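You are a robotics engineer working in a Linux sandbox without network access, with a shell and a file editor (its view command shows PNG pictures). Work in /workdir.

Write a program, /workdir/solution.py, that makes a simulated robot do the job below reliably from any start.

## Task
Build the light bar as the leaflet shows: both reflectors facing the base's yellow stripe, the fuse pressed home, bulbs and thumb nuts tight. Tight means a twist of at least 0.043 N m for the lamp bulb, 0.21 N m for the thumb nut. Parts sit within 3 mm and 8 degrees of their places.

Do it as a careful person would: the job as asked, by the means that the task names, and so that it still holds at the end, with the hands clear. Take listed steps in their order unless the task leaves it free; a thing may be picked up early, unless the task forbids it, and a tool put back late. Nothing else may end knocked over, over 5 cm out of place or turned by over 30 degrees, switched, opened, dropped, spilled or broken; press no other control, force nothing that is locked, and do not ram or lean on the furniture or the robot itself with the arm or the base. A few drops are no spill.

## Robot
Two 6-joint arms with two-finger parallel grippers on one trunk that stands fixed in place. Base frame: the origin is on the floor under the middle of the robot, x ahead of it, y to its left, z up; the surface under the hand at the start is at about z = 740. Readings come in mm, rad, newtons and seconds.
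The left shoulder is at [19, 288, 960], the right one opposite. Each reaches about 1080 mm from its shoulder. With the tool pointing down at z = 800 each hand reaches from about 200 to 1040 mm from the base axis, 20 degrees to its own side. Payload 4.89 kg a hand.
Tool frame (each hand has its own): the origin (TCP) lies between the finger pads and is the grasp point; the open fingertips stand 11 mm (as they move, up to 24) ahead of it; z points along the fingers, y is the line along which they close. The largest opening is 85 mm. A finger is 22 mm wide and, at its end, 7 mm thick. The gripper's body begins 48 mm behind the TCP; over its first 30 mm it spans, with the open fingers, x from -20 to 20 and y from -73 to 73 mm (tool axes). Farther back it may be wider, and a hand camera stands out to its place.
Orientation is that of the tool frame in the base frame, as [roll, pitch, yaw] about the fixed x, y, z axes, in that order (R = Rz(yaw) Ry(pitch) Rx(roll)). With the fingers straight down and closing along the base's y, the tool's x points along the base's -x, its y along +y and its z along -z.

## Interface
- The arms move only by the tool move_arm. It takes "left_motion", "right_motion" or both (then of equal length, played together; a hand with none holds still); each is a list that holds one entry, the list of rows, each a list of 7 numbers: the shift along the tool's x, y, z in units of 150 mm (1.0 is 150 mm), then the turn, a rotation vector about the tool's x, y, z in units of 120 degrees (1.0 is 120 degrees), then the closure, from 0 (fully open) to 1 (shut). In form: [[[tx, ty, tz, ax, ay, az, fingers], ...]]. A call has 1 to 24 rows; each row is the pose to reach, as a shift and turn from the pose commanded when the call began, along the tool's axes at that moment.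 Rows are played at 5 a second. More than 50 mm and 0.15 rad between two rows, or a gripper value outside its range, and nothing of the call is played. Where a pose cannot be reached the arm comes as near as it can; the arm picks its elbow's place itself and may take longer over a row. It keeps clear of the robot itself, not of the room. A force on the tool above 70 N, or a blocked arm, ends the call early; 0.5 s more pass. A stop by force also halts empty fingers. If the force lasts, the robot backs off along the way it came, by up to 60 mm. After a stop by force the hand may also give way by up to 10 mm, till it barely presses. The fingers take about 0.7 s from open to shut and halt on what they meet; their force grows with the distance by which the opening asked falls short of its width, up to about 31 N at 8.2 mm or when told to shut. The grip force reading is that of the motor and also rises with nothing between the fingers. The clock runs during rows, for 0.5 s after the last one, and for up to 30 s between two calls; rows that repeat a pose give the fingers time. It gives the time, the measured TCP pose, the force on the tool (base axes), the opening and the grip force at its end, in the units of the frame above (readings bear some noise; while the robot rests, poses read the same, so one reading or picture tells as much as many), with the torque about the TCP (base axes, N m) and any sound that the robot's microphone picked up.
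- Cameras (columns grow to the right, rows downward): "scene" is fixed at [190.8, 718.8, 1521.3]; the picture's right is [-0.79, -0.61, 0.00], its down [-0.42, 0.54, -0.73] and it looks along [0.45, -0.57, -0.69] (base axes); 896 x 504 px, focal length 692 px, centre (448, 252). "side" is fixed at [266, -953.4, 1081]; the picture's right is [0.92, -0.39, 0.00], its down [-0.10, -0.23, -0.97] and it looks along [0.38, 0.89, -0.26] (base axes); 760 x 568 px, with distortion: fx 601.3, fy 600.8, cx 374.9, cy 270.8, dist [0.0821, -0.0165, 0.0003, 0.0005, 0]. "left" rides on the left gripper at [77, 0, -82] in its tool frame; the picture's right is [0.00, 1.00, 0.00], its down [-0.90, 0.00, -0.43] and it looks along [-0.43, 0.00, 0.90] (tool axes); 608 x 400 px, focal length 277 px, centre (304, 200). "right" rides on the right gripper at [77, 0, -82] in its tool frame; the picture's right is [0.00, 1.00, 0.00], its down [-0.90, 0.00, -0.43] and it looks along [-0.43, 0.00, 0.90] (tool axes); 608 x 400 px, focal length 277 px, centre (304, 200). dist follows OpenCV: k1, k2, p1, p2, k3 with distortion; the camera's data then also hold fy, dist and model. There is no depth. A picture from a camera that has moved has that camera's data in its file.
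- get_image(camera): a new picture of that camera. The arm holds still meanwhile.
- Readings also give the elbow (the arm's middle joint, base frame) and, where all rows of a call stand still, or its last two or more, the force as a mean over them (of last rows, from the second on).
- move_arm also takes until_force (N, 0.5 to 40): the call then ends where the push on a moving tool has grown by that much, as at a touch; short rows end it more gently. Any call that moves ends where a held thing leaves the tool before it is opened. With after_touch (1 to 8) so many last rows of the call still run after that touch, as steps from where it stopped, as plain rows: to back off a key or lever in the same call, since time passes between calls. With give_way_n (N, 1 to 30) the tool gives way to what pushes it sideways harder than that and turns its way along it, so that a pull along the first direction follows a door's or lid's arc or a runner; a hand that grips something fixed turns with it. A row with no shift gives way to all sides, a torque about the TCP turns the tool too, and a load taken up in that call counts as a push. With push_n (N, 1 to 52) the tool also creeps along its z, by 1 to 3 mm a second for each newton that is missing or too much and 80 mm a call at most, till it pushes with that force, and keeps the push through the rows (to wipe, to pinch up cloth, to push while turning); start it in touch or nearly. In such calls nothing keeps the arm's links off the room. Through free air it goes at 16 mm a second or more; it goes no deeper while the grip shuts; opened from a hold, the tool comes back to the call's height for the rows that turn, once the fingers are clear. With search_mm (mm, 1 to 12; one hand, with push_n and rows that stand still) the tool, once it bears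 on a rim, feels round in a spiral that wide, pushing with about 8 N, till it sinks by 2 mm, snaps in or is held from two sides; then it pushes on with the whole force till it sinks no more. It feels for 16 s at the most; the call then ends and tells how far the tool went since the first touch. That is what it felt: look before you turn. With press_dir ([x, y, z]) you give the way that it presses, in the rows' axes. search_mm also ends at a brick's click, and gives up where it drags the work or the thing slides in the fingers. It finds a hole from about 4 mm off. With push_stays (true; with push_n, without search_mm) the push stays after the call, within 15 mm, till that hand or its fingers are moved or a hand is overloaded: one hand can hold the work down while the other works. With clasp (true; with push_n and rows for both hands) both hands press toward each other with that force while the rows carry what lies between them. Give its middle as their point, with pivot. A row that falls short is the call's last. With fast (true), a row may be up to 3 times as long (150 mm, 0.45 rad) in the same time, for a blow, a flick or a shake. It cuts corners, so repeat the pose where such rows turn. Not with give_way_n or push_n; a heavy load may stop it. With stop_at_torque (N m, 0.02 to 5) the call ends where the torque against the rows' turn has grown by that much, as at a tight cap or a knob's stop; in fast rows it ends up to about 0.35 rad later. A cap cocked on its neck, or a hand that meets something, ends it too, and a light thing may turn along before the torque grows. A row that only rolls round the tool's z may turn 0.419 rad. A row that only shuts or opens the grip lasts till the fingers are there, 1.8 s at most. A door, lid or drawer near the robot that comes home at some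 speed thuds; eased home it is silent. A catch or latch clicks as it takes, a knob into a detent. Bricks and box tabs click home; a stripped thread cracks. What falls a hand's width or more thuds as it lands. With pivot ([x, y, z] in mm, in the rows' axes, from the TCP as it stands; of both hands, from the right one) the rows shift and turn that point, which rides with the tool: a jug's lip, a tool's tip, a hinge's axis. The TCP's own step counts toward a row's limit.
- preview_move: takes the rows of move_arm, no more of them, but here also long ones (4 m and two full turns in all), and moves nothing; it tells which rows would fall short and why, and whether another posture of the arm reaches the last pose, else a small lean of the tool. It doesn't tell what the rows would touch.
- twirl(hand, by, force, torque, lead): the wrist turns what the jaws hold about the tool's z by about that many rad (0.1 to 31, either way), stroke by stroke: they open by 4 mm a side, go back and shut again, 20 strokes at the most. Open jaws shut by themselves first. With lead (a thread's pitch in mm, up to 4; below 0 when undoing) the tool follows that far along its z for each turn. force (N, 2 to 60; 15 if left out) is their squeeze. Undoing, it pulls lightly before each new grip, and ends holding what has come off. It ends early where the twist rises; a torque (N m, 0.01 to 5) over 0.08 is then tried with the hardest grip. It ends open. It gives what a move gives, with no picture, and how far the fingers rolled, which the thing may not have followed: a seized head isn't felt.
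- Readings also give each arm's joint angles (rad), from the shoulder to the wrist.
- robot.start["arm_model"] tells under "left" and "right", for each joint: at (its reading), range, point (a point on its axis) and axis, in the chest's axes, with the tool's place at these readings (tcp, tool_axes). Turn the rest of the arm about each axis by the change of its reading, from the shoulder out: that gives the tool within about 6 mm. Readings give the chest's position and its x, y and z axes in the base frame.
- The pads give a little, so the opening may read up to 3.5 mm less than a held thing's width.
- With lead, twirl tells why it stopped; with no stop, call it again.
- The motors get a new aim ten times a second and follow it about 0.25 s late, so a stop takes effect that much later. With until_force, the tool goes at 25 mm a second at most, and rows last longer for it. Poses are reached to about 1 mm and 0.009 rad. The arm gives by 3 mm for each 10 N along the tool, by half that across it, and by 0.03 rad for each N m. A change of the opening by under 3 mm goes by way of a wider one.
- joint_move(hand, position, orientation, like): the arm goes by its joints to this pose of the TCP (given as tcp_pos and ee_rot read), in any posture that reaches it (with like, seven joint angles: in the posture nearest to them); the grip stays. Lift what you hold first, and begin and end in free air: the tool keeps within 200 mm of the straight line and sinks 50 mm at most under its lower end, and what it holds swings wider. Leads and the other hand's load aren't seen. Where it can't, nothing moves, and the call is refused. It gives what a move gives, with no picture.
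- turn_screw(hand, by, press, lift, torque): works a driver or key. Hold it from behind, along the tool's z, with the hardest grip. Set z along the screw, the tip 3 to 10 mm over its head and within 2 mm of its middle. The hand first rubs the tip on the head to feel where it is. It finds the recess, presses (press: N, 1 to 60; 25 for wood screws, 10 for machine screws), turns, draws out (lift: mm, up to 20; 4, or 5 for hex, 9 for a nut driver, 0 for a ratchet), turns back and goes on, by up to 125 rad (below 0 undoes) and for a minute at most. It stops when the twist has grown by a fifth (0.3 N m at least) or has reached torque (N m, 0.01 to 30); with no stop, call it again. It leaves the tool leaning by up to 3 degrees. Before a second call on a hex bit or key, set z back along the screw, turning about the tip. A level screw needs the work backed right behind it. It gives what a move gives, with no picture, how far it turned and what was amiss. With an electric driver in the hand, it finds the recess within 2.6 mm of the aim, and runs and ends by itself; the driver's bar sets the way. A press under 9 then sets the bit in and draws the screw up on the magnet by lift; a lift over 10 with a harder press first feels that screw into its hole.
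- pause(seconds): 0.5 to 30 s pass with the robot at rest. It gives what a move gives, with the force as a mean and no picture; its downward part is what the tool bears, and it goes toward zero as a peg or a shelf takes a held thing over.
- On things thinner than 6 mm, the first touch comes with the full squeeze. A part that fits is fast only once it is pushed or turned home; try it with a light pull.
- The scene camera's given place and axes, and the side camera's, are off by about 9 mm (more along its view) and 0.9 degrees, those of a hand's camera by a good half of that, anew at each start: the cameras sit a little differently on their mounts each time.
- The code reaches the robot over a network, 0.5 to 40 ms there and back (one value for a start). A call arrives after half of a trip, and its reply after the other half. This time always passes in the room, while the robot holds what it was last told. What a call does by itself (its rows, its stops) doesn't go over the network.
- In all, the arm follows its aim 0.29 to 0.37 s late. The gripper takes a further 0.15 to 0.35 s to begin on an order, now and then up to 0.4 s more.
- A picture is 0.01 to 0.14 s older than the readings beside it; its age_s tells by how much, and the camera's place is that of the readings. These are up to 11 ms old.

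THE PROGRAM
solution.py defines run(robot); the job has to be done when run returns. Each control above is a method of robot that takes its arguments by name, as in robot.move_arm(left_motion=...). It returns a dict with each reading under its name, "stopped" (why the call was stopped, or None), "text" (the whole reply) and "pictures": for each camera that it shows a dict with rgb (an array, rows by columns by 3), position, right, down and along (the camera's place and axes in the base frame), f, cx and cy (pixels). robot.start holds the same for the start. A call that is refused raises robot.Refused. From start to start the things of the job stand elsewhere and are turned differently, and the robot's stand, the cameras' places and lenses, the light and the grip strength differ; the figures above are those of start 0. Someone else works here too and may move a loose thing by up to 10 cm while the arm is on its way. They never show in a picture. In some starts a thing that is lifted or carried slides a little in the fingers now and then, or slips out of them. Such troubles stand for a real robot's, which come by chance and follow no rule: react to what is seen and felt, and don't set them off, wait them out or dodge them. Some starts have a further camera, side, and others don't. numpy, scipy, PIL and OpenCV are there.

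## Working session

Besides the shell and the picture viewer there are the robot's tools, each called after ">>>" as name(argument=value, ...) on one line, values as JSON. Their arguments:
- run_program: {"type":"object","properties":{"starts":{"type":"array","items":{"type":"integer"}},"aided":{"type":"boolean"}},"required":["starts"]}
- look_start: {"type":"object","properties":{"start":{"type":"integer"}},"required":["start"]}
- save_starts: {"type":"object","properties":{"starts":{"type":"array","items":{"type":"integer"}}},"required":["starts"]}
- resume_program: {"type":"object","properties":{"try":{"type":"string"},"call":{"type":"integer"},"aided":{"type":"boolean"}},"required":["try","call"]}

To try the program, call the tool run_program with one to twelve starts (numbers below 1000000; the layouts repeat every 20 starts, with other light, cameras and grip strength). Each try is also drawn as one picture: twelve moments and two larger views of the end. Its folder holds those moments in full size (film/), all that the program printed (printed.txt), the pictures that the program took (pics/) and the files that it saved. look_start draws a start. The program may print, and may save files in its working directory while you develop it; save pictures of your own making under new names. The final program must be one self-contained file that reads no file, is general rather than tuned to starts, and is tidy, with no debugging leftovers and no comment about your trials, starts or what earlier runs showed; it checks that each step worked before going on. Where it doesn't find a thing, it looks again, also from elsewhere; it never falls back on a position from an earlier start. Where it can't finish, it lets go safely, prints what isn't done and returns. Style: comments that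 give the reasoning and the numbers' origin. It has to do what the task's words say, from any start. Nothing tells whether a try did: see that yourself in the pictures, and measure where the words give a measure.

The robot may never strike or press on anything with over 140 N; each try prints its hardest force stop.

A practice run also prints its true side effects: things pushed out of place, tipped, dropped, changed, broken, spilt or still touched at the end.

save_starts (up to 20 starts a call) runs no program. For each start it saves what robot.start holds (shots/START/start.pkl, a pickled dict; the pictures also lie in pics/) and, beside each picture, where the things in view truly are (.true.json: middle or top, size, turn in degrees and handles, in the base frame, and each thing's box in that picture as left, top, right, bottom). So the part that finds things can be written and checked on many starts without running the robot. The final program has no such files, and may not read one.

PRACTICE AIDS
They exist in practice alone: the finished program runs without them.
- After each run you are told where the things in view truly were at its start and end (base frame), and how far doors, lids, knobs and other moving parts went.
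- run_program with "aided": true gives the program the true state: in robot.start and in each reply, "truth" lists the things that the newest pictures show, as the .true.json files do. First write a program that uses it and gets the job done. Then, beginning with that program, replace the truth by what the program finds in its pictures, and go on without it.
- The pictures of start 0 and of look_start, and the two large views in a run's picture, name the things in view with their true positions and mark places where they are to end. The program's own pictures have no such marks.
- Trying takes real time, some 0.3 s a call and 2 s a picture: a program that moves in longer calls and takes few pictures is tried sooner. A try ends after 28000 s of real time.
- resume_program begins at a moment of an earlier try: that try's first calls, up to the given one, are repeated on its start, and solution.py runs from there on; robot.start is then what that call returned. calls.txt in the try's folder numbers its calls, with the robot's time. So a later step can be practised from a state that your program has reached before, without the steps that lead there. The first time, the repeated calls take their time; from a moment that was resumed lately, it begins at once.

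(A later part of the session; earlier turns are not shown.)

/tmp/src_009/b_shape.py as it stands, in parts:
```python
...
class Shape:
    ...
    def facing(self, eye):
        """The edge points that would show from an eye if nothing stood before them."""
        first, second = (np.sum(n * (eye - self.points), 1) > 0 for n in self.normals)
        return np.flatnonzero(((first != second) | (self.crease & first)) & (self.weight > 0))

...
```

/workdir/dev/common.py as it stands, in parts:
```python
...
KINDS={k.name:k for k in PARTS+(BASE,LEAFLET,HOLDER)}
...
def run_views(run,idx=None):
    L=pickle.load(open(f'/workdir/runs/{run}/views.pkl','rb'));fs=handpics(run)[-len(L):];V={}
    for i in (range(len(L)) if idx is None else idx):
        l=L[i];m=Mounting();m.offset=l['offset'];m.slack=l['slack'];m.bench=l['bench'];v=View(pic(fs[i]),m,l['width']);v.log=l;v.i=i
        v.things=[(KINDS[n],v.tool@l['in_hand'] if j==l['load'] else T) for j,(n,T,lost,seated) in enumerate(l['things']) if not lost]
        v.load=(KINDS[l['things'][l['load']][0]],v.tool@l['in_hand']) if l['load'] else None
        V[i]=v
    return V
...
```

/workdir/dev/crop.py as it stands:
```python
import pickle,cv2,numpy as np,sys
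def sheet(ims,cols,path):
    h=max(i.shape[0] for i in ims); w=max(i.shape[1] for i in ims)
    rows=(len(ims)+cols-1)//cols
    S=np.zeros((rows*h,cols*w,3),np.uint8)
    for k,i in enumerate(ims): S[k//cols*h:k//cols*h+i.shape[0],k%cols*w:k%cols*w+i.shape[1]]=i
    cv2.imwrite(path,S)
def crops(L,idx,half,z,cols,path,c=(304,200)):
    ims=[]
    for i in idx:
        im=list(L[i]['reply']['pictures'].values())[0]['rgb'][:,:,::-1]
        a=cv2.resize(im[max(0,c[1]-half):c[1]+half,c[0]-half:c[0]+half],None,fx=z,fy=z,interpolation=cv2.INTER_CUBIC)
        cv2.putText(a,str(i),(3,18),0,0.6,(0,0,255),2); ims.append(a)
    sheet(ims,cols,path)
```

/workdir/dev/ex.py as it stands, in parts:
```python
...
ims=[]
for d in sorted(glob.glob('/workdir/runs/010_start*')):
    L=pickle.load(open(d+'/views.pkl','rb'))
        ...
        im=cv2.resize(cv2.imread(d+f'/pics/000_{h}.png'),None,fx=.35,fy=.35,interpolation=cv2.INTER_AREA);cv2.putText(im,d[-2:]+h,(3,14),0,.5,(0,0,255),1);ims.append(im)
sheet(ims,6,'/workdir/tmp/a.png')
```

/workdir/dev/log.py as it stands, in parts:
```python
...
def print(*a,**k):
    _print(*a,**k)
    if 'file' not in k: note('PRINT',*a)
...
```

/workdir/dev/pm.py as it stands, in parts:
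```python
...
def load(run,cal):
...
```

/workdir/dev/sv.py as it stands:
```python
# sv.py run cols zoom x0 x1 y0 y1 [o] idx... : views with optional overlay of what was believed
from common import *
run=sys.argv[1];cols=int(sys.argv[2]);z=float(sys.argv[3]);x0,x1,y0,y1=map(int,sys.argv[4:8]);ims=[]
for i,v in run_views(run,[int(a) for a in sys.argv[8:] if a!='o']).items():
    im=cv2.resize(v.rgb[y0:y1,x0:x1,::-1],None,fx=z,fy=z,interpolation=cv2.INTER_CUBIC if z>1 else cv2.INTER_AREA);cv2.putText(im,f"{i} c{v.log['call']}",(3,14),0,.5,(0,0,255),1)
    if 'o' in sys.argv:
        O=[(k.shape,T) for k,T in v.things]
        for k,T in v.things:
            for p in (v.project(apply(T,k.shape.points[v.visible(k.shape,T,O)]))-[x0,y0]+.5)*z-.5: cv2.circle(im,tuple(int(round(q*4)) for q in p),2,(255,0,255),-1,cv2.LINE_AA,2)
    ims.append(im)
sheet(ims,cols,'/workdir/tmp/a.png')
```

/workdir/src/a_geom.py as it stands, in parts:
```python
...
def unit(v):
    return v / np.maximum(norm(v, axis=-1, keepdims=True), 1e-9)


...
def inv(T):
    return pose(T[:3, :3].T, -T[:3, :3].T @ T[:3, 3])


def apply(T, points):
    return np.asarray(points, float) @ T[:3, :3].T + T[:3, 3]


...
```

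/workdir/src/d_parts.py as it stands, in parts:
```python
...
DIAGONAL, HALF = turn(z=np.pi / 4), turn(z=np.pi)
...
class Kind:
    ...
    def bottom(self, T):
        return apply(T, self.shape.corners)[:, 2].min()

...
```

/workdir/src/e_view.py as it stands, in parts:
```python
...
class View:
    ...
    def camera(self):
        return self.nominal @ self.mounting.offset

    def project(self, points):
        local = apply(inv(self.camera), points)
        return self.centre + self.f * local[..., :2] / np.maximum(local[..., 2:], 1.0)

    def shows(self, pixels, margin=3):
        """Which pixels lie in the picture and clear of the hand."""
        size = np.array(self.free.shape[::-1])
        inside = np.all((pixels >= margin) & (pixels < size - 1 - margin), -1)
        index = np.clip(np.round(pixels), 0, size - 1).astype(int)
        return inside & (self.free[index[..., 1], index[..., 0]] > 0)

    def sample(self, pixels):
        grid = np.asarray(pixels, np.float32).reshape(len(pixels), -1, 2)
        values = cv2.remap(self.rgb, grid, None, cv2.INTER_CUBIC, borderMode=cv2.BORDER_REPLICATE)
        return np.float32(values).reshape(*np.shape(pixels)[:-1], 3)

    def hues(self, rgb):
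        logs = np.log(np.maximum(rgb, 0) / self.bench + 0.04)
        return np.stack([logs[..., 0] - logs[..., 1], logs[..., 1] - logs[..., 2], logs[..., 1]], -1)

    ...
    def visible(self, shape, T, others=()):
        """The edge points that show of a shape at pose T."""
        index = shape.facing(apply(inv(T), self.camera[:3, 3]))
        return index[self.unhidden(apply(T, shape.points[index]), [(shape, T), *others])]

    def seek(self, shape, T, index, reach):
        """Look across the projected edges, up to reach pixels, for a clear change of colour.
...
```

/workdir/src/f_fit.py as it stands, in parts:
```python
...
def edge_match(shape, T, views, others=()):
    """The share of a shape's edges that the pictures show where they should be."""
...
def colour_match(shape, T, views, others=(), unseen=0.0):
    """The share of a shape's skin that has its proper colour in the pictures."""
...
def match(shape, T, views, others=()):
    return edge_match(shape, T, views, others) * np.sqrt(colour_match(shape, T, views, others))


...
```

```bash
cd /workdir/dev; cat ../src/b_shape.py | sed -n 1,143p; cat > de.py <<'E'
from common import *
ims={0:[],1:[]}
for d in sorted(glob.glob('/workdir/runs/010_start*')):
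    run=os.path.basename(d)
    if run[-2:]=='29': continue
    L=pickle.load(open(d+'/views.pkl','rb'));V=run_views(run,range(1,30))
    for v in V.values():
        v.mounting.offset=[l['offset'] for l in L[29:] if l['side']==v.log['side']][0]
    for j in (3,4):
        T=L[29]['things'][j][1];K=KINDS[L[29]['things'][j][0]]
        for e,U in enumerate((T,T@HALF)):
            g=np.mgrid[90:0:-1.5,-62:62:1.5];P=apply(U,np.stack([g[0]*0+76,g[1],g[0]],-1))
            for v in V.values():
                c=unit(v.camera[:3,3]-apply(U,[76,0,30]))@U[:3,0]
                if c>0.15 and v.shows(v.project(P)).mean()>.8 and v.i<29:
                    im=v.sample(v.project(P));h=np.median(v.hues(im[25:55,8:-8]).reshape(-1,3),0)
                    im=np.uint8(im[...,::-1]).copy();cv2.putText(im,f'{c:.2f} {h[0]:.2f}',(0,10),0,.35,(255,255,255),1);ims[e].append((j,c,im))
A=[x[2] for x in sorted(ims[0],key=lambda x:x[:2])];B=[x[2] for x in sorted(ims[1],key=lambda x:x[:2])];print(len(A),len(B))
A+=[A[0]*0]*((-len(A))%15+15)
sheet(A+B,15,'/workdir/tmp/a.png')
E
python de.py
```

```text
# ---------------------------------------------------------------------------
# Shapes: solids whose edges are sought in the pictures
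# ---------------------------------------------------------------------------

# A solid is a stack of closed rings joined by quads; a hole is one taken away.
# Its weight tells how much its edges count in a fit.
Solid = namedtuple("Solid", "rings colour hole weight")


def circle(r, n=24):
    a = np.arange(n) * 2 * np.pi / n
    # The corners stand a little out, so that the outline is right on average.
    return np.c_[np.cos(a), np.sin(a)] * np.reshape(r, (-1, 1)) * (1 + (np.pi / n) ** 2 / 3)


def rect(w, h, r=0.0):
    """A rectangle about the origin, with corners rounded by r."""
    corners = np.array([[1, 1], [-1, 1], [-1, -1], [1, -1]]) * [w / 2 - r, h / 2 - r]
    if not r:
        return corners
    a = (np.arange(4)[:, None] + np.linspace(0, 1, 5)) * np.pi / 2
    return (corners[:, None] + r * np.stack([np.cos(a), np.sin(a)], -1)).reshape(-1, 2)


def loft(sections, colour, at=EYE, hole=False, weight=1.0):
    """A solid through (outline, z) sections, from the bottom up."""
    rings = [apply(at, np.c_[outline, np.full(len(outline), z)]) for outline, z in sections]
    return Solid(np.array(rings), colour, hole, weight)


def prism(outline, z0, z1, colour, **options):
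    return loft([(outline, z0), (outline, z1)], colour, **options)


def lathe(profile, colour, n=24, **options):
    return loft([(circle(r, n), z) for r, z in profile], colour, **options)


def faces(solid):
    """The triangles of a solid's wall, and those of its two caps, all turned outward."""
    here, ahead = solid.rings, np.roll(solid.rings, -1, 1)
    wall = np.concatenate([np.stack(corners, 2).reshape(-1, 3, 3) for corners in
                           ((here[:-1], ahead[:-1], ahead[1:]), (here[:-1], ahead[1:], here[1:]))])
    hub = np.broadcast_to(here.mean(1, keepdims=True), here.shape)
    return wall, np.concatenate([np.stack([hub[0], ahead[0], here[0]], 1), np.stack([hub[-1], here[-1], ahead[-1]], 1)])


def areas(triangles):
    """Each triangle's normal, as long as its area."""
    return np.cross(triangles[:, 1] - triangles[:, 0], triangles[:, 2] - triangles[:, 0]) / 2


class Shape:
    """Points along the edges and on the skin of some solids, and the triangles that can hide them."""

    CREASE = np.cos(deg(50))  # flatter edges show only where they form the outline

    def __init__(self, solids, spacing=1.5):
        self.solids, self.colours = solids, np.array([solid.colour for solid in solids])
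        edges, triangles, signs = [], [], []
        for number, solid in enumerate(solids):
            here, ahead = solid.rings, np.roll(solid.rings, -1, 1)
            sense = -1 if solid.hole else 1
            sides = sense * unit(np.cross(ahead[:-1] - here[:-1], here[1:] - here[:-1]))
            axis = unit(np.cross(here[0], ahead[0]).sum(0))
            cap = np.broadcast_to(axis, here[:1].shape)
            bands = np.concatenate([-cap, sides, cap])
            for group in ((here, ahead, bands[:-1], bands[1:]),
                          (here[:-1], here[1:], sides, np.roll(sides, 1, 1))):
                rows = np.concatenate(group, -1).reshape(-1, 12)
                edges.append(np.c_[rows, np.tile([solid.weight, number], (len(rows), 1))])
            # Caps are fans of signed triangles: dents and holes then count against the rest.
            wall, caps = faces(solid)
            triangles += [wall, caps]
            signs += [np.ones(len(wall)), sense * np.sign(areas(caps) @ axis) * np.repeat([-1, 1], len(caps) // 2)]
        self.owner = np.repeat(np.arange(len(signs)) // 2, [len(s) for s in signs])
        self.whole = np.concatenate([np.full(len(s), s.min() > 0) for s in signs])
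        self.triangles, self.signs = np.concatenate(triangles), np.concatenate(signs)

        edges = np.concatenate(edges)
        length = norm(edges[:, 3:6] - edges[:, :3], axis=1)
        counts = np.maximum(1, np.round(length / spacing)).astype(int)
        part = np.concatenate([(np.arange(n) + 0.5) / n for n in counts])[:, None]
        self.length = np.repeat(length / counts, counts)
        edges = np.repeat(edges, counts, 0)
        self.points = edges[:, :3] * (1 - part) + edges[:, 3:6] * part
        self.tangents = unit(edges[:, 3:6] - edges[:, :3])
        self.normals = edges[:, 6:9], edges[:, 9:12]
        self.crease = np.sum(self.normals[0] * self.normals[1], 1) < self.CREASE
        self.weight, self.solid = edges[:, 12], edges[:, 13].astype(int)
        self.corners = np.concatenate([s.rings.reshape(-1, 3) for s in solids if not s.hole])
        self.middle = (self.corners.min(0) + self.corners.max(0)) / 2
        self.radius = norm(self.corners - self.middle, axis=1).max()

    @cached_property
    def skin(self):
        """Points strewn over the surface, one to 2.5 mm^2 in no order, with their normals and solids."""
        random = np.random.default_rng(0)
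        normals = areas(self.triangles)
        size = norm(normals, axis=1) * self.whole
        pick = random.choice(len(size), int(size.sum() / 2.5), p=size / size.sum())
        points = np.einsum("nk,nki->ni", random.dirichlet((1, 1, 1), len(pick)), self.triangles[pick])
        normals, owner, keep = unit(normals[pick]), self.owner[pick], np.ones(len(pick), bool)
        for number, solid in enumerate(self.solids):
            if solid.hole:  # a hole runs along z through the solids that are listed before it
                normals[owner == number] *= -1
                ring = solid.rings[-1, :, :2]
                inward = (np.roll(ring, -1, 0) - ring)[:, ::-1] * [-1, 1]
                keep &= (owner >= number) | np.any(points[:, :2] @ inward.T < np.sum(ring * inward, 1), 1)
        return points[keep], normals[keep], owner[keep]

    @cached_property
    def cloud(self):
        return np.concatenate([self.points, self.skin[0]])

    def facing(self, eye):
        """The edge points that would show from an eye if nothing stood before them."""
        first, second = (np.sum(n * (eye - self.points), 1) > 0 for n in self.normals)
        return np.flatnonzero(((first != second) | (self.crease & first)) & (self.weight > 0))

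    def hides(self, eye, points):
        """Which points lie behind this shape, seen from an eye; all in the shape's frame."""
        hidden = np.zeros(len(points), bool)
        rays = points - eye
        reach = norm(rays, axis=1)
        rays = rays / reach[:, None]
        centre = self.middle - eye
        near = np.flatnonzero((centre @ centre - (rays @ centre) ** 2 < self.radius ** 2)
                              & (reach > norm(centre) - self.radius))
        if not len(near):
            return hidden
        a, b, c = (self.triangles - eye).transpose(1, 0, 2)
        walls = np.cross([a, b, c], [b, c, a])
        volume = np.sum(a * walls[1], 1)
        walls = (walls * np.sign(volume)[:, None]).transpose(0, 2, 1)
        for chunk in np.array_split(near, len(near) // 100 + 1):
            u, v, w = rays[chunk] @ walls
            # A face must stand 0.4 mm before a point, so that no edge hides itself.
            hits = (u > 0) & (v > 0) & (w > 0) & (abs(volume) < (u + v + w) * (reach[chunk, None] - 0.4))
            hidden[chunk] = hits @ self.signs > 0.5
        return hidden


21 36
```

View /workdir/tmp/a.png

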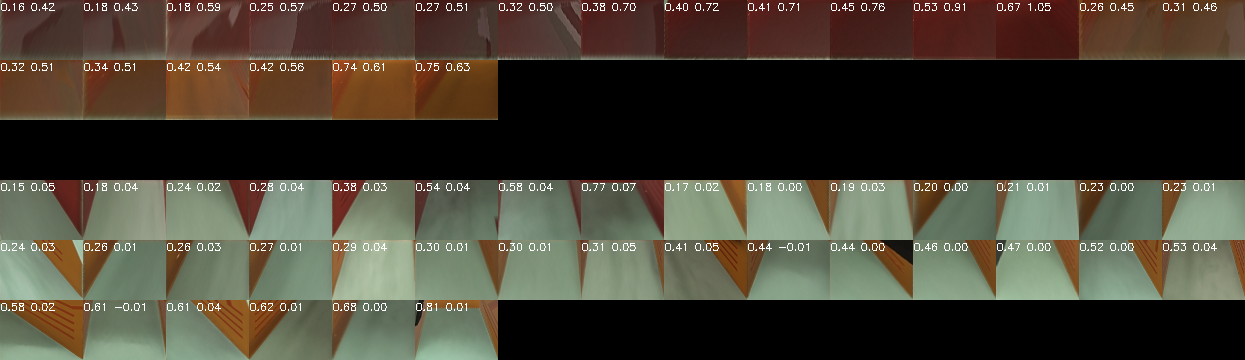

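```bash
cd /workdir/dev; cat > w1.py <<'E'
from common import *
import collections,time
R=collections.defaultdict(list)
for s in map(int,sys.argv[1:]):
    run=f'010_start{s}';V=run_views(run)
    for i,v in V.items():
        if i<30: continue
        for j,(k,T) in enumerate(v.things):
            if v.load and T is not None and np.allclose(T,v.load[1]): continue
            if not v.shows(v.project(apply(T,k.shape.middle))): continue
            O=[(a.shape,U) for n,(a,U) in enumerate(v.things) if n!=j]
            idx=v.visible(k.shape,T,O);full=k.shape.facing(apply(inv(T),v.camera[:3,3]))
            if len(idx)<3: continue
            span=v.seek(k.shape,T,idx,1.5).span.sum()
            R[k.name].append((s,i,span,edge_match(k.shape,T,[v],O),colour_match(k.shape,T,[v],O),k.bottom(T)>750))
pickle.dump(dict(R),open(f'/workdir/tmp/w{sys.argv[1]}.pkl','wb'))
E
(python w1.py 20 21 23 24 & python w1.py 27 28 30 31; wait); cat > w2.py <<'E'
import pickle,numpy as np
np.set_printoptions(suppress=True,precision=2,linewidth=190)
A=[pickle.load(open(f'/workdir/tmp/w{s}.pkl','rb')) for s in(20,27)]
for k in A[0]:
    a=np.array(A[0][k]+A[1][k],float)
    for seated in(0,1):
        b=a[(a[:,2]>80)&(a[:,5]==seated)]
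        if len(b):
            m=b[:,3]*np.sqrt(b[:,4]);o=np.argsort(m)[:4]
            print(k,seated,len(b),'edge',np.percentile(b[:,3],[0,1,5,50]),'match',np.percentile(m,[0,1,5,50]),b[o,:2].astype(int).tolist())
E
python w2.py; grep -h -B1 "not where it was" ../runs/010*/log.txt | grep sight
```

```text
motor 0 38 edge [0.02 0.11 0.31 0.6 ] match [0.   0.09 0.27 0.55] [[23, 59], [30, 35], [30, 47], [24, 42]]
motor 1 502 edge [0.17 0.21 0.26 0.48] match [0.12 0.16 0.2  0.39] [[31, 82], [21, 101], [31, 68], [31, 69]]
thumb nut 0 324 edge [0.24 0.3  0.36 0.54] match [0.21 0.28 0.33 0.48] [[24, 35], [28, 76], [21, 119], [24, 110]]
thumb nut 1 29 edge [0.13 0.13 0.14 0.24] match [0.11 0.11 0.12 0.21] [[28, 139], [23, 183], [28, 132], [21, 162]]
base 0 506 edge [0.1  0.23 0.36 0.68] match [0.   0.   0.   0.56] [[31, 138], [31, 137], [31, 141], [20, 126]]
amber dome 0 40 edge [0.45 0.47 0.52 0.62] match [0.15 0.16 0.27 0.46] [[30, 115], [20, 31], [24, 102], [20, 88]]
amber dome 1 126 edge [0.05 0.18 0.29 0.58] match [0.04 0.15 0.21 0.49] [[23, 168], [21, 161], [21, 160], [27, 124]]
bush 0 20 edge [0.42 0.43 0.5  0.69] match [0.39 0.4  0.43 0.63] [[24, 35], [28, 35], [24, 33], [21, 35]]
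bush 1 70 edge [0.23 0.24 0.29 0.47] match [0.11 0.14 0.2  0.4 ] [[28, 93], [31, 44], [21, 44], [31, 50]]
holder 0 268 edge [0.31 0.36 0.44 0.64] match [0.28 0.3  0.38 0.55] [[21, 116], [23, 182], [21, 122], [30, 158]]
mirror 0 117 edge [0.14 0.22 0.26 0.54] match [0.09 0.15 0.21 0.44] [[27, 76], [23, 69], [20, 37], [21, 65]]
mirror 1 49 edge [0.18 0.2  0.27 0.56] match [0.11 0.13 0.18 0.39] [[21, 134], [27, 126], [28, 122], [20, 112]]
gear 0 23 edge [0.3  0.3  0.31 0.59] match [0.27 0.27 0.28 0.55] [[24, 35], [20, 41], [27, 30], [27, 36]]
gear 1 476 edge [0.14 0.19 0.24 0.45] match [0.12 0.15 0.19 0.37] [[21, 134], [24, 86], [27, 97], [27, 116]]
reflector 0 60 edge [0.32 0.37 0.43 0.6 ] match [0.22 0.26 0.33 0.5 ] [[23, 69], [21, 65], [23, 63], [31, 40]]
reflector 1 246 edge [0.13 0.24 0.29 0.45] match [0.07 0.18 0.23 0.37] [[21, 134], [23, 156], [21, 86], [31, 86]]
bulb 0 63 edge [0.26 0.29 0.34 0.48] match [0.23 0.24 0.28 0.42] [[21, 65], [24, 59], [27, 61], [27, 65]]
bulb 1 306 edge [0.1  0.17 0.24 0.55] match [0.07 0.15 0.21 0.49] [[31, 86], [21, 86], [21, 70], [23, 90]]
fuse 0 137 edge [0.03 0.04 0.06 0.6 ] match [0.03 0.03 0.05 0.56] [[23, 44], [23, 45], [23, 46], [23, 93]]
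fuse 1 74 edge [0.11 0.15 0.21 0.45] match [0.08 0.1  0.16 0.37] [[23, 156], [23, 117], [23, 118], [24, 105]]
leaflet 0 30 edge [0.43 0.47 0.58 0.8 ] match [0.35 0.38 0.46 0.62] [[31, 103], [24, 130], [27, 99], [27, 97]]
cover 0 71 edge [0.1  0.22 0.32 0.58] match [0.07 0.15 0.21 0.51] [[31, 54], [23, 144], [23, 126], [23, 138]]
cover 1 75 edge [0.2  0.2  0.4  0.67] match [0.16 0.17 0.35 0.58] [[31, 147], [31, 148], [28, 129], [31, 151]]
red dome 0 41 edge [0.37 0.39 0.43 0.68] match [0.27 0.28 0.3  0.52] [[20, 77], [30, 84], [27, 105], [27, 59]]
red dome 1 116 edge [0.13 0.2  0.26 0.53] match [0.05 0.07 0.11 0.41] [[31, 134], [21, 147], [21, 134], [23, 168]]
## sight mirror [-1.21  0.83 -0.  ] 0.79 0.35
## sight motor [-0.1  -0.35 -0.  ] -1.43 0.0
## sight fuse [-0.99  1.29 -0.  ] 2.4 0.36
## sight bush [-4.68  0.8   0.  ] -1.33 0.0
## sight mirror [-0.17  0.12 -0.  ] 0.03 0.39
```

```bash
cd /workdir/dev; cat > st.py <<'E'
import re,glob,sys,collections,numpy as np
np.set_printoptions(suppress=True,precision=2,linewidth=190)
R=collections.defaultdict(list);P=collections.defaultdict(list)
for f in sorted(glob.glob(f'/workdir/runs/{sys.argv[1]}_start*/log.txt')):
    for l in open(f):
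        if l.startswith('## sight'): m=float(l.split()[-1])
        if l.startswith('## ====='): k=l[9:].rsplit(' ',1)[0]
        x=re.match(r'## SEATED (.*) (True|False) \[(.*)\] (\S+)',l)
        if x: R[x[1]].append([m,*map(float,x[3].split())])
        x=re.match(r'## pushed (\{.*\}) \[(.*?)\]',l)
        if x: P[k].append((('s' if len(x[1])>2 else '')+'%.1f'%float(x[2].split()[2])))
        if 'early touch' in l: P[k].append('EARLY'+f[-10:-8])
for k,a in R.items():
    a=np.array(a);print(k,len(a),'merit',np.sort(a[:,0])[[0,1,len(a)//2]],'max off',np.hypot(a[:,1],a[:,2]).max().round(1),' '.join(P[k]))
E
python st.py 010; python sv.py 010_start28 3 0.7 0 608 0 400 130 131 132 136 138 139
```

```text
bush 22 merit [0.53 0.55 0.61] max off 1.0 0.3 -0.3 0.2 -0.3 -0.0 -0.1 -1.1 0.1 0.3 -0.6 0.3 0.2 -0.3 0.1 0.1 0.1 0.0 -0.5 -0.2 -0.2 0.7 -0.6
gear 22 merit [0.53 0.54 0.57] max off 1.1 0.1 0.9 0.3 -0.3 0.1 -0.2 0.8 0.0 0.3 0.0 0.5 0.6 0.1 -0.1 0.2 0.3 -0.4 0.3 0.2 0.6 0.5 -0.6
motor 22 merit [0.45 0.46 0.54] max off 0.8 0.5 -0.3 0.2 0.2 0.3 0.4 0.1 -0.3 0.1 -0.0 -0.2 0.0 -0.0 0.4 -0.8 0.3 0.6 -0.0 1.0 0.5 0.3 0.3
bulb 22 merit [0.53 0.55 0.61] max off 0.3 5.7 5.5 5.6 5.4 5.4 5.8 5.5 5.7 6.3 5.5 5.8 4.8 5.3 4.9 5.0 5.7 5.3 5.5 6.0 5.0 6.0 5.9
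reflector 22 merit [0.31 0.35 0.48] max off 1.0 0.3 2.0 0.6 0.1 0.6 0.9 0.5 0.6 0.3 0.6 0.3 0.4 0.3 1.1 0.8 0.1 0.4 0.8 0.1 -0.3 0.7 0.3
fuse 7 merit [0.37 0.43 0.55] max off 1.2 8.9 s5.5 7.4 10.9 s4.8 7.5 8.6 7.3 6.8
mirror 10 merit [0.41 0.44 0.52] max off 0.7 -0.3 -0.0 0.3 -0.1 -0.2 -0.2 -0.2 0.0 0.0 -0.0
red dome 11 merit [0.57 0.58 0.64] max off 1.1 0.8 0.3 0.0 -0.1 0.1 -0.1 -1.6 0.2 0.3 -0.4 1.9
amber dome 11 merit [0.54 0.54 0.62] max off 1.2 -0.1 0.6 -0.1 5.4 s-0.2 -0.4 -0.3 0.1 0.6 0.5 -0.3 0.0
cover 11 merit [0.58 0.58 0.6 ] max off 1.2 -0.1 -0.1 -0.1 -0.0 0.3 -0.7 -0.6 -0.0 0.3 -0.7 -0.1
thumb nut 22 merit [0.46 0.48 0.53] max off 1.3 5.6 5.8 5.6 5.4 3.8 5.6 5.7 6.0 5.9 5.9 12.2 s5.8 6.0 6.1 5.6 15.2 s6.8 9.4 s6.4 5.7 5.9 10.0 s6.3 6.1 5.2 6.3
```

View /workdir/tmp/a.png

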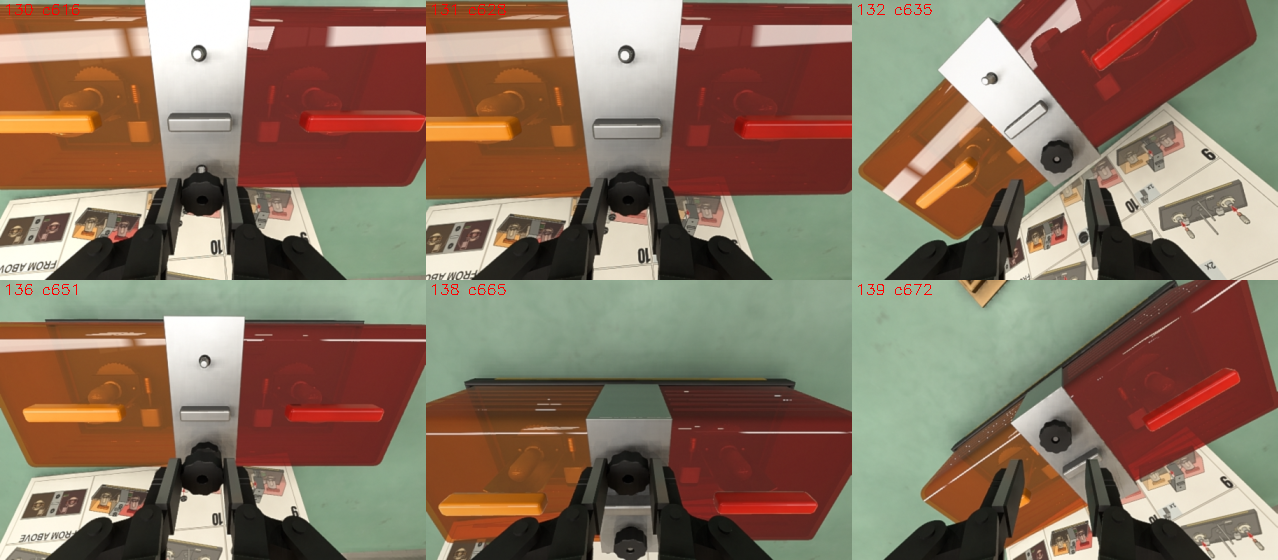

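```bash
cd /workdir/dev; python - <<'E'
import re,glob,collections,numpy as np
R=collections.defaultdict(list)
for f in sorted(glob.glob(f'/workdir/runs/010_start*/log.txt')):
    for l in open(f):
        if l.startswith('## ====='): k=l[9:].rsplit(' ',1)[0]
        if l.startswith('## gripped'): a,b=map(float,l.split()[2:]);R[k,b].append(a)
for k,a in R.items(): print(k,[x for x in sorted(a) if x>1])
E
cat ed.py; cat mock.py | head -120; cat t6.py; python sv.py 010_start26 3 3 230 380 150 290 53 54 66
```

```text
('bush', 32.6) [31.8, 32.0, 32.1, 32.2, 32.2, 32.2, 32.3, 32.3, 32.3, 32.3, 32.5, 32.6, 32.6, 32.7, 32.7, 32.8, 32.8, 32.8, 32.8, 32.9, 32.9, 33.1]
('gear', 56.0) [55.8, 55.8, 55.8, 55.9, 55.9, 55.9, 55.9, 55.9, 55.9, 55.9, 56.0, 56.0, 56.0, 56.0, 56.1, 56.1, 56.1, 56.1, 56.1, 56.2, 56.2, 56.2]
('motor', 24.0) [23.7, 23.8, 23.8, 23.9, 23.9, 23.9, 23.9, 23.9, 24.1, 24.2]
('bulb', 19.0) [18.5, 18.6, 18.7, 18.7, 18.7, 18.7, 18.8, 18.8, 18.8, 18.8, 18.8, 18.8, 18.9, 18.9, 18.9, 19.0, 19.0, 19.0, 19.0, 19.0, 19.1, 19.1]
('reflector', 52.0) [51.7, 51.7, 51.8, 51.8, 51.9, 51.9, 51.9, 51.9, 51.9, 51.9, 52.0, 52.0, 52.0, 52.0, 52.0, 52.0, 52.1, 52.1, 52.2, 52.2, 52.2, 52.2, 52.2]
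('fuse', 29.0) [28.6, 28.7, 28.7, 28.7, 28.8, 28.8, 28.9, 28.9, 28.9, 28.9, 29.1, 29.4]
('mirror', 26.0) [25.8, 25.8, 25.8, 25.9, 26.0, 26.0, 26.0, 26.0, 26.1, 26.1, 26.1, 26.1, 26.2, 26.2, 26.2, 26.3, 26.6]
('red dome', 12.0) [11.7, 11.7, 11.8, 11.8, 11.8, 11.9, 12.0, 12.0, 12.0, 12.1, 12.1, 12.2, 12.3]
('amber dome', 12.0) [11.8, 11.8, 11.8, 11.9, 11.9, 12.0, 12.0, 12.1, 12.1, 12.2, 12.3]
('cover', 12.0) [9.8, 9.9, 10.0, 10.0, 10.0, 10.0, 10.0, 10.1, 10.1, 10.1, 10.2]
('thumb nut', 27.5) [27.0, 27.1, 27.3, 27.3, 27.4, 27.4, 27.4, 27.5, 27.6, 27.6, 27.7, 27.8, 27.8, 27.9, 28.0, 28.0, 28.0, 28.1, 28.1, 28.1, 28.1, 28.2]
('motor', 30.0) [29.8, 29.8, 29.9, 29.9, 29.9, 30.0, 30.0, 30.0, 30.1, 30.1, 30.1, 30.1, 30.2, 30.2]
('red dome', 72.0) [74.6]
def sub(f,*pairs):
    p='/workdir/src/'+f if '/' not in f else '/workdir/'+f;s=open(p).read()
    for a,b in zip(pairs[::2],pairs[1::2]):
        assert s.count(a)==1,(f,s.count(a),a[:70])
        s=s.replace(a,b)
    open(p,'w').write(s)
def between(f,a,b,new):
    p='/workdir/src/'+f;s=open(p).read();i=s.index(a);j=s.index(b,i) if b else len(s)
    open(p,'w').write(s[:i]+new+s[j:])
# kinematic stand-in for the robot, with perfect vision: tests the logic only.  mock.py START SEED CHANCE
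exec(open('/workdir/dev/common.py').read())
import types,time
s,seed,chance=int(sys.argv[1]),int(sys.argv[2]),float(sys.argv[3]);R=np.random.default_rng(seed)
QUIET='v' not in sys.argv
def note(*a):
    if a[0] is not None and (not QUIET or a[0] in('move',)): print('   ',*a)
def checkpoint(*a):pass
extra_look=finger_press=peek=checkpoint
o,found=pickle.load(open(f'/workdir/tmp/det{s}.pkl','rb'))
W=[types.SimpleNamespace(kind=KINDS[n],pose=T,fast=False) for n,T in found];B=next(w for w in W if w.kind is BASE);HO=next(w for w in W if w.kind is HOLDER)
SEATS=[x for st in leaflet_steps(B) for x in st]+[Seat(HO,k,p,[10]) for k in STANDS for p in STANDS[k]]
def seat_of(w): return next((x for x in SEATS if x.kind is w.kind and alike(w.kind,at_height(w.pose,x.pose[2,3]),x.pose,1.6,.08)),None)
def support(w):
    x=seat_of(w)
    if x: return w.pose[2,3]-x.pose[2,3]-(0 if w.fast else x.proud)
    p=apply(inv(B.pose),apply(w.pose,w.kind.shape.middle))
    return w.kind.bottom(w.pose)-BENCH-FLOOR*(abs(p[0])<177 and abs(p[1])<71)
def free_spot(w,r,base_ok=False):
    for _ in range(300):
        p=apply(w.pose,w.kind.shape.middle)[:2]+R.uniform(-r,r,2);r+=.3
        if 420<p[0]<900 and abs(p[1])<560 and all(cv2.pointPolygonTest(footprint(v.kind.shape,v.pose),p.tolist(),True)<-w.kind.shape.radius or (v is B and base_ok and cv2.pointPolygonTest(footprint(v.kind.shape,v.pose),p.tolist(),True)>w.kind.shape.radius+4) for v in W if v is not w): return p
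    return p
class Robot:
    class Refused(Exception):pass
    def __init__(r):
        r.start=pickle.load(open(f'/workdir/shots/{s}/start.pkl','rb'));r.t=0;r.n=0
        r.T={h:pose(Rotation.from_euler('xyz',r.start[h+'_ee_rot']).as_matrix(),r.start[h+'_tcp_pos']) for h in('left','right')};r.off={h:np.zeros(3) for h in r.T};r.w={h:85. for h in r.T};r.load={h:None for h in r.T}
    def real(r,h): return shift(*r.off[h])@r.T[h]
    def reply(r,stopped=None,text=''):
        r.n+=1;d=dict(stopped=stopped,text=text,time=r.t)
        for h in r.T:
            T=r.real(h);d.update({h+'_tcp_pos':T[:3,3].tolist(),h+'_ee_rot':Rotation.from_matrix(T[:3,:3]).as_euler('xyz').tolist(),h+'_grip_width':r.w[h],h+'_wrist_force':[0,0,0],h+'_moment':[0,0,0]})
        return d
    def pause(r,seconds): r.t+=seconds;return r.reply()
    def get_image(r,camera):
        C=r.real(camera)@MOUNT;d=r.reply()
        if R.random()<chance/8 and r.n>100:
            L=[w for w in W if w.kind in PARTS and abs(w.kind.bottom(w.pose)-BENCH)<1 and not any(l and l[0] is w for l in r.load.values())]
            if L: w=min(L,key=lambda w:gap(w.pose,C)[0]);p=free_spot(w,70);w.pose=shift(*p-apply(w.pose,w.kind.shape.middle)[:2])@w.pose;print('  * moved',w.kind.name)
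        d['pictures']={camera:dict(rgb=np.full((400,608,3),(140,168,143),np.uint8),position=C[:3,3],right=C[:3,0],down=C[:3,1],along=C[:3,2],f=277,cx=304,cy=200)};return d
    def carry(r,h):
        if r.load[h]: r.load[h][0].pose=r.real(h)@r.load[h][1]
    def drop(r,h,slip=False):
        w=r.load[h][0];r.load[h]=None;d=support(w)
        if d>12:
            p=free_spot(w,15,True);rest=w.kind.rests[R.integers(len(w.kind.rests))];w.pose=shift(*p,BENCH)@turn(z=R.uniform(0,7))@rest;print('  * fell',w.kind.name,round(d),'tilt',round(np.degrees(tilt_of(rest))),'' if slip else 'RELEASED IN AIR');d=support(w)
        w.pose=shift(z=-d)@w.pose
    def move_arm(r,**k):
        h='left' if 'left_motion' in k else 'right';rows=k[h+'_motion'][0];T0=r.T[h];prev=EYE;assert 1<=len(rows)<=24
        for row in rows:
            S=shift(*np.array(row[:3])*150)@turn(*np.array(row[3:6])*deg(120));d,a=gap(prev,S);prev=S
            assert d<=50 and a<=.15 and all(type(v) is float for v in row),(d,a,row)
        if gap(prev,EYE)[0]>.3: r.off[h]=R.normal(0,.45,3)
        r.t+=.5
        for row in rows:
            T=T0@shift(*np.array(row[:3])*150)@turn(*np.array(row[3:6])*deg(120));step=gap(T,r.T[h])[0];r.t+=max(.2,step/25*('until_force' in k))
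            if 'push_n' in k:
                way=r.T[h][:3,:3]@k['press_dir'];d=.4*k['push_n'];w=r.load[h] and r.load[h][0]
                if w and w.kind is FUSE and k['push_n']>=20 and seat_of(w): w.fast=True
                if w: d=min(d,support(w)) if way[2]<0 else d*(not w.fast)
                T=shift(*way*d)@r.T[h]
            r.T[h]=T;r.carry(h)
            if r.load[h] and support(r.load[h][0])<-1.5 and step>2: r.T[h]=shift(z=-support(r.load[h][0]))@T;r.carry(h);return r.reply('force')
            if r.load[h] and step>10 and R.random()<chance/25 and support(r.load[h][0])>12: r.drop(h,True);r.w[h]=85*(1-row[6]);return r.reply('left the tool')
        want=85*(1-rows[-1][6])
        if r.load[h]:
            if want>r.w[h]: r.drop(h);r.w[h]=want
        else:
            if want<r.w[h]-1:
                c=[(norm(apply(inv(r.real(h))@T,p.point)-[0,0,tip_of(p.width)-4])+60*(1-abs((inv(r.real(h))@T@turn(z=p.yaw))[1,1])),w,p,T) for w in W if w.kind in PINCHES for p in PINCHES[w.kind] for T in twins(w.kind,w.pose,24) if want<p.width<r.w[h]]
                d,w,p,T=min(c,key=lambda x:x[0],default=(99,0,0,0))
                if d<13: G=inv(r.real(h))@w.pose;G[1,3]-=apply(inv(r.real(h))@T,p.point)[1];r.load[h]=w,G;want=p.width
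            r.w[h]=want
        return r.reply()
    def twirl(r,hand,by,force,lead,torque=None):
        w=r.load[hand][0];x=seat_of(w);assert x and support(w)<1;w.fast=True;r.drop(hand);r.w[hand]+=9;r.T[hand]=shift(z=-x.proud)@r.T[hand];r.t+=100
        return r.reply('the twist at the wrist rose to the torque asked for',f'fingers rolled: {x.proud/lead*6.28:.3f}\nstrokes: 7')
def nearest(kind,T,d,a):
    c=[w for w in W if w.kind is kind and alike(kind,w.pose,T,d,a)]
    return (min(twins(kind,c[0].pose,360),key=lambda U:gap(U,T)[1]),.65) if c else (T,.1)
def refine(kind,T,views,others=(),leeway=0.,loose=False): return nearest(kind,T,leeway+2.5,.3) if views else (T,0.)
def refine_held(kind,T,view,others,point,*a): return *nearest(kind,T,8,.3),False
def fit(shape,T,*a,**k): return T
def edge_match(*a): return .6
def calibrate(v,b): return b
def best_views(shape,T,views,*a): return views
Scout.spot_base=lambda *a:B.pose
class Chart:
    def __init__(c,views,low,high,cell=2): c.views,c.low,c.high=views,low,high
    def outline(c): return np.float32(B.pose[:2,3]+[[-380,-750],[450,-750],[450,750],[-380,750]])
    def guesses(c,kind,rests,count,allowed,ground=0):
        return [w.pose for w in W if w.kind is kind and np.all(w.pose[:2,3]>c.low) and np.all(w.pose[:2,3]<c.high) and abs(kind.bottom(w.pose)-BENCH-ground)<7 and (kind is FUSE or any(abs(tilt_of(kind.rests[k])-tilt_of(w.pose))<.2 for k in rests)) and allowed(kind,w.pose)]
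r=Robot();t0=time.time();run(r)
print('calls',r.n,'sim',round(r.t),'cpu',round(time.time()-t0),'unseated',[w.kind.name for w in W if w.kind in PARTS and not(seat_of(w) and seat_of(w).host is B and abs(support(w))<1)])
from pm import *
import time,types
SE={BUSH:[shift(s*105,0,14) for s in BOTH],GEAR:[shift(s*105,0,24) for s in BOTH],MOTOR:[shift(s*71.5,24,19.5) for s in BOTH],BULB:[shift(s*105,0,37) for s in BOTH],REFLECTOR:[shift(s*105,0,34) for s in BOTH],
FUSE:[SOCKET@shift(z=14)],MIRROR:[DIAGONAL@shift(z=14)],RED:[shift(-96.5,0,14)@turn(z=np.pi)],AMBER:[shift(96.5,0,14)],COVER:[shift(z=22)],NUT:[shift(0,s*40,110) for s in BOTH]}
for s in map(int,sys.argv[1:]):
    o,found=pickle.load(open(f'/workdir/tmp/det{s}.pkl','rb'));b=Bench()
    for n,T in found: b.place(next(t for t in b.things if t.kind.name==n and t.lost),T)
    B=b.base.pose;b.outline=np.float32(B[:2,3]+[[-240,-650],[450,-650],[450,650],[-240,650]])
    P=Pilot(types.SimpleNamespace(start=pickle.load(open(f'/workdir/shots/{s}/start.pkl','rb'))),b)
    print('== start',s)
    for k,seats in SE.items():
        for S,t in zip(sorted((B@S for S in seats),key=lambda T:T[1,3]),sorted((t for t in b.parts if t.kind is k),key=lambda t:t.pose[1,3])):
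            for n in range(3):
                t0=time.time()
                try: m=Planner(P,t).next_move(t.pose,S,k in(BULB,NUT))
                except Trouble as e: print('   !!',e,t.pose[:3,3]);break
                fin=alike(k,m.goal,S,1,.1)
                if m.cost>.5 or not fin or n: print(f'  {k.name:10} {m.arm.side:5} c={m.cost:.2f} w={m.pinch.width} tilt {np.degrees(np.pi-tilt_of(m.start@m.grip)):.0f}/{np.degrees(np.pi-tilt_of(m.goal@m.grip)):.0f} roll {m.arm.roll(m.start@m.grip):.1f}/{m.arm.roll(m.goal@m.grip):.1f}',t.pose[:2,3].round(),'' if fin else f'-> {m.goal[:3,3].round()}',f'{time.time()-t0:.1f}s')
                t.pose=m.goal
                if fin: break
            t.pose=S
```

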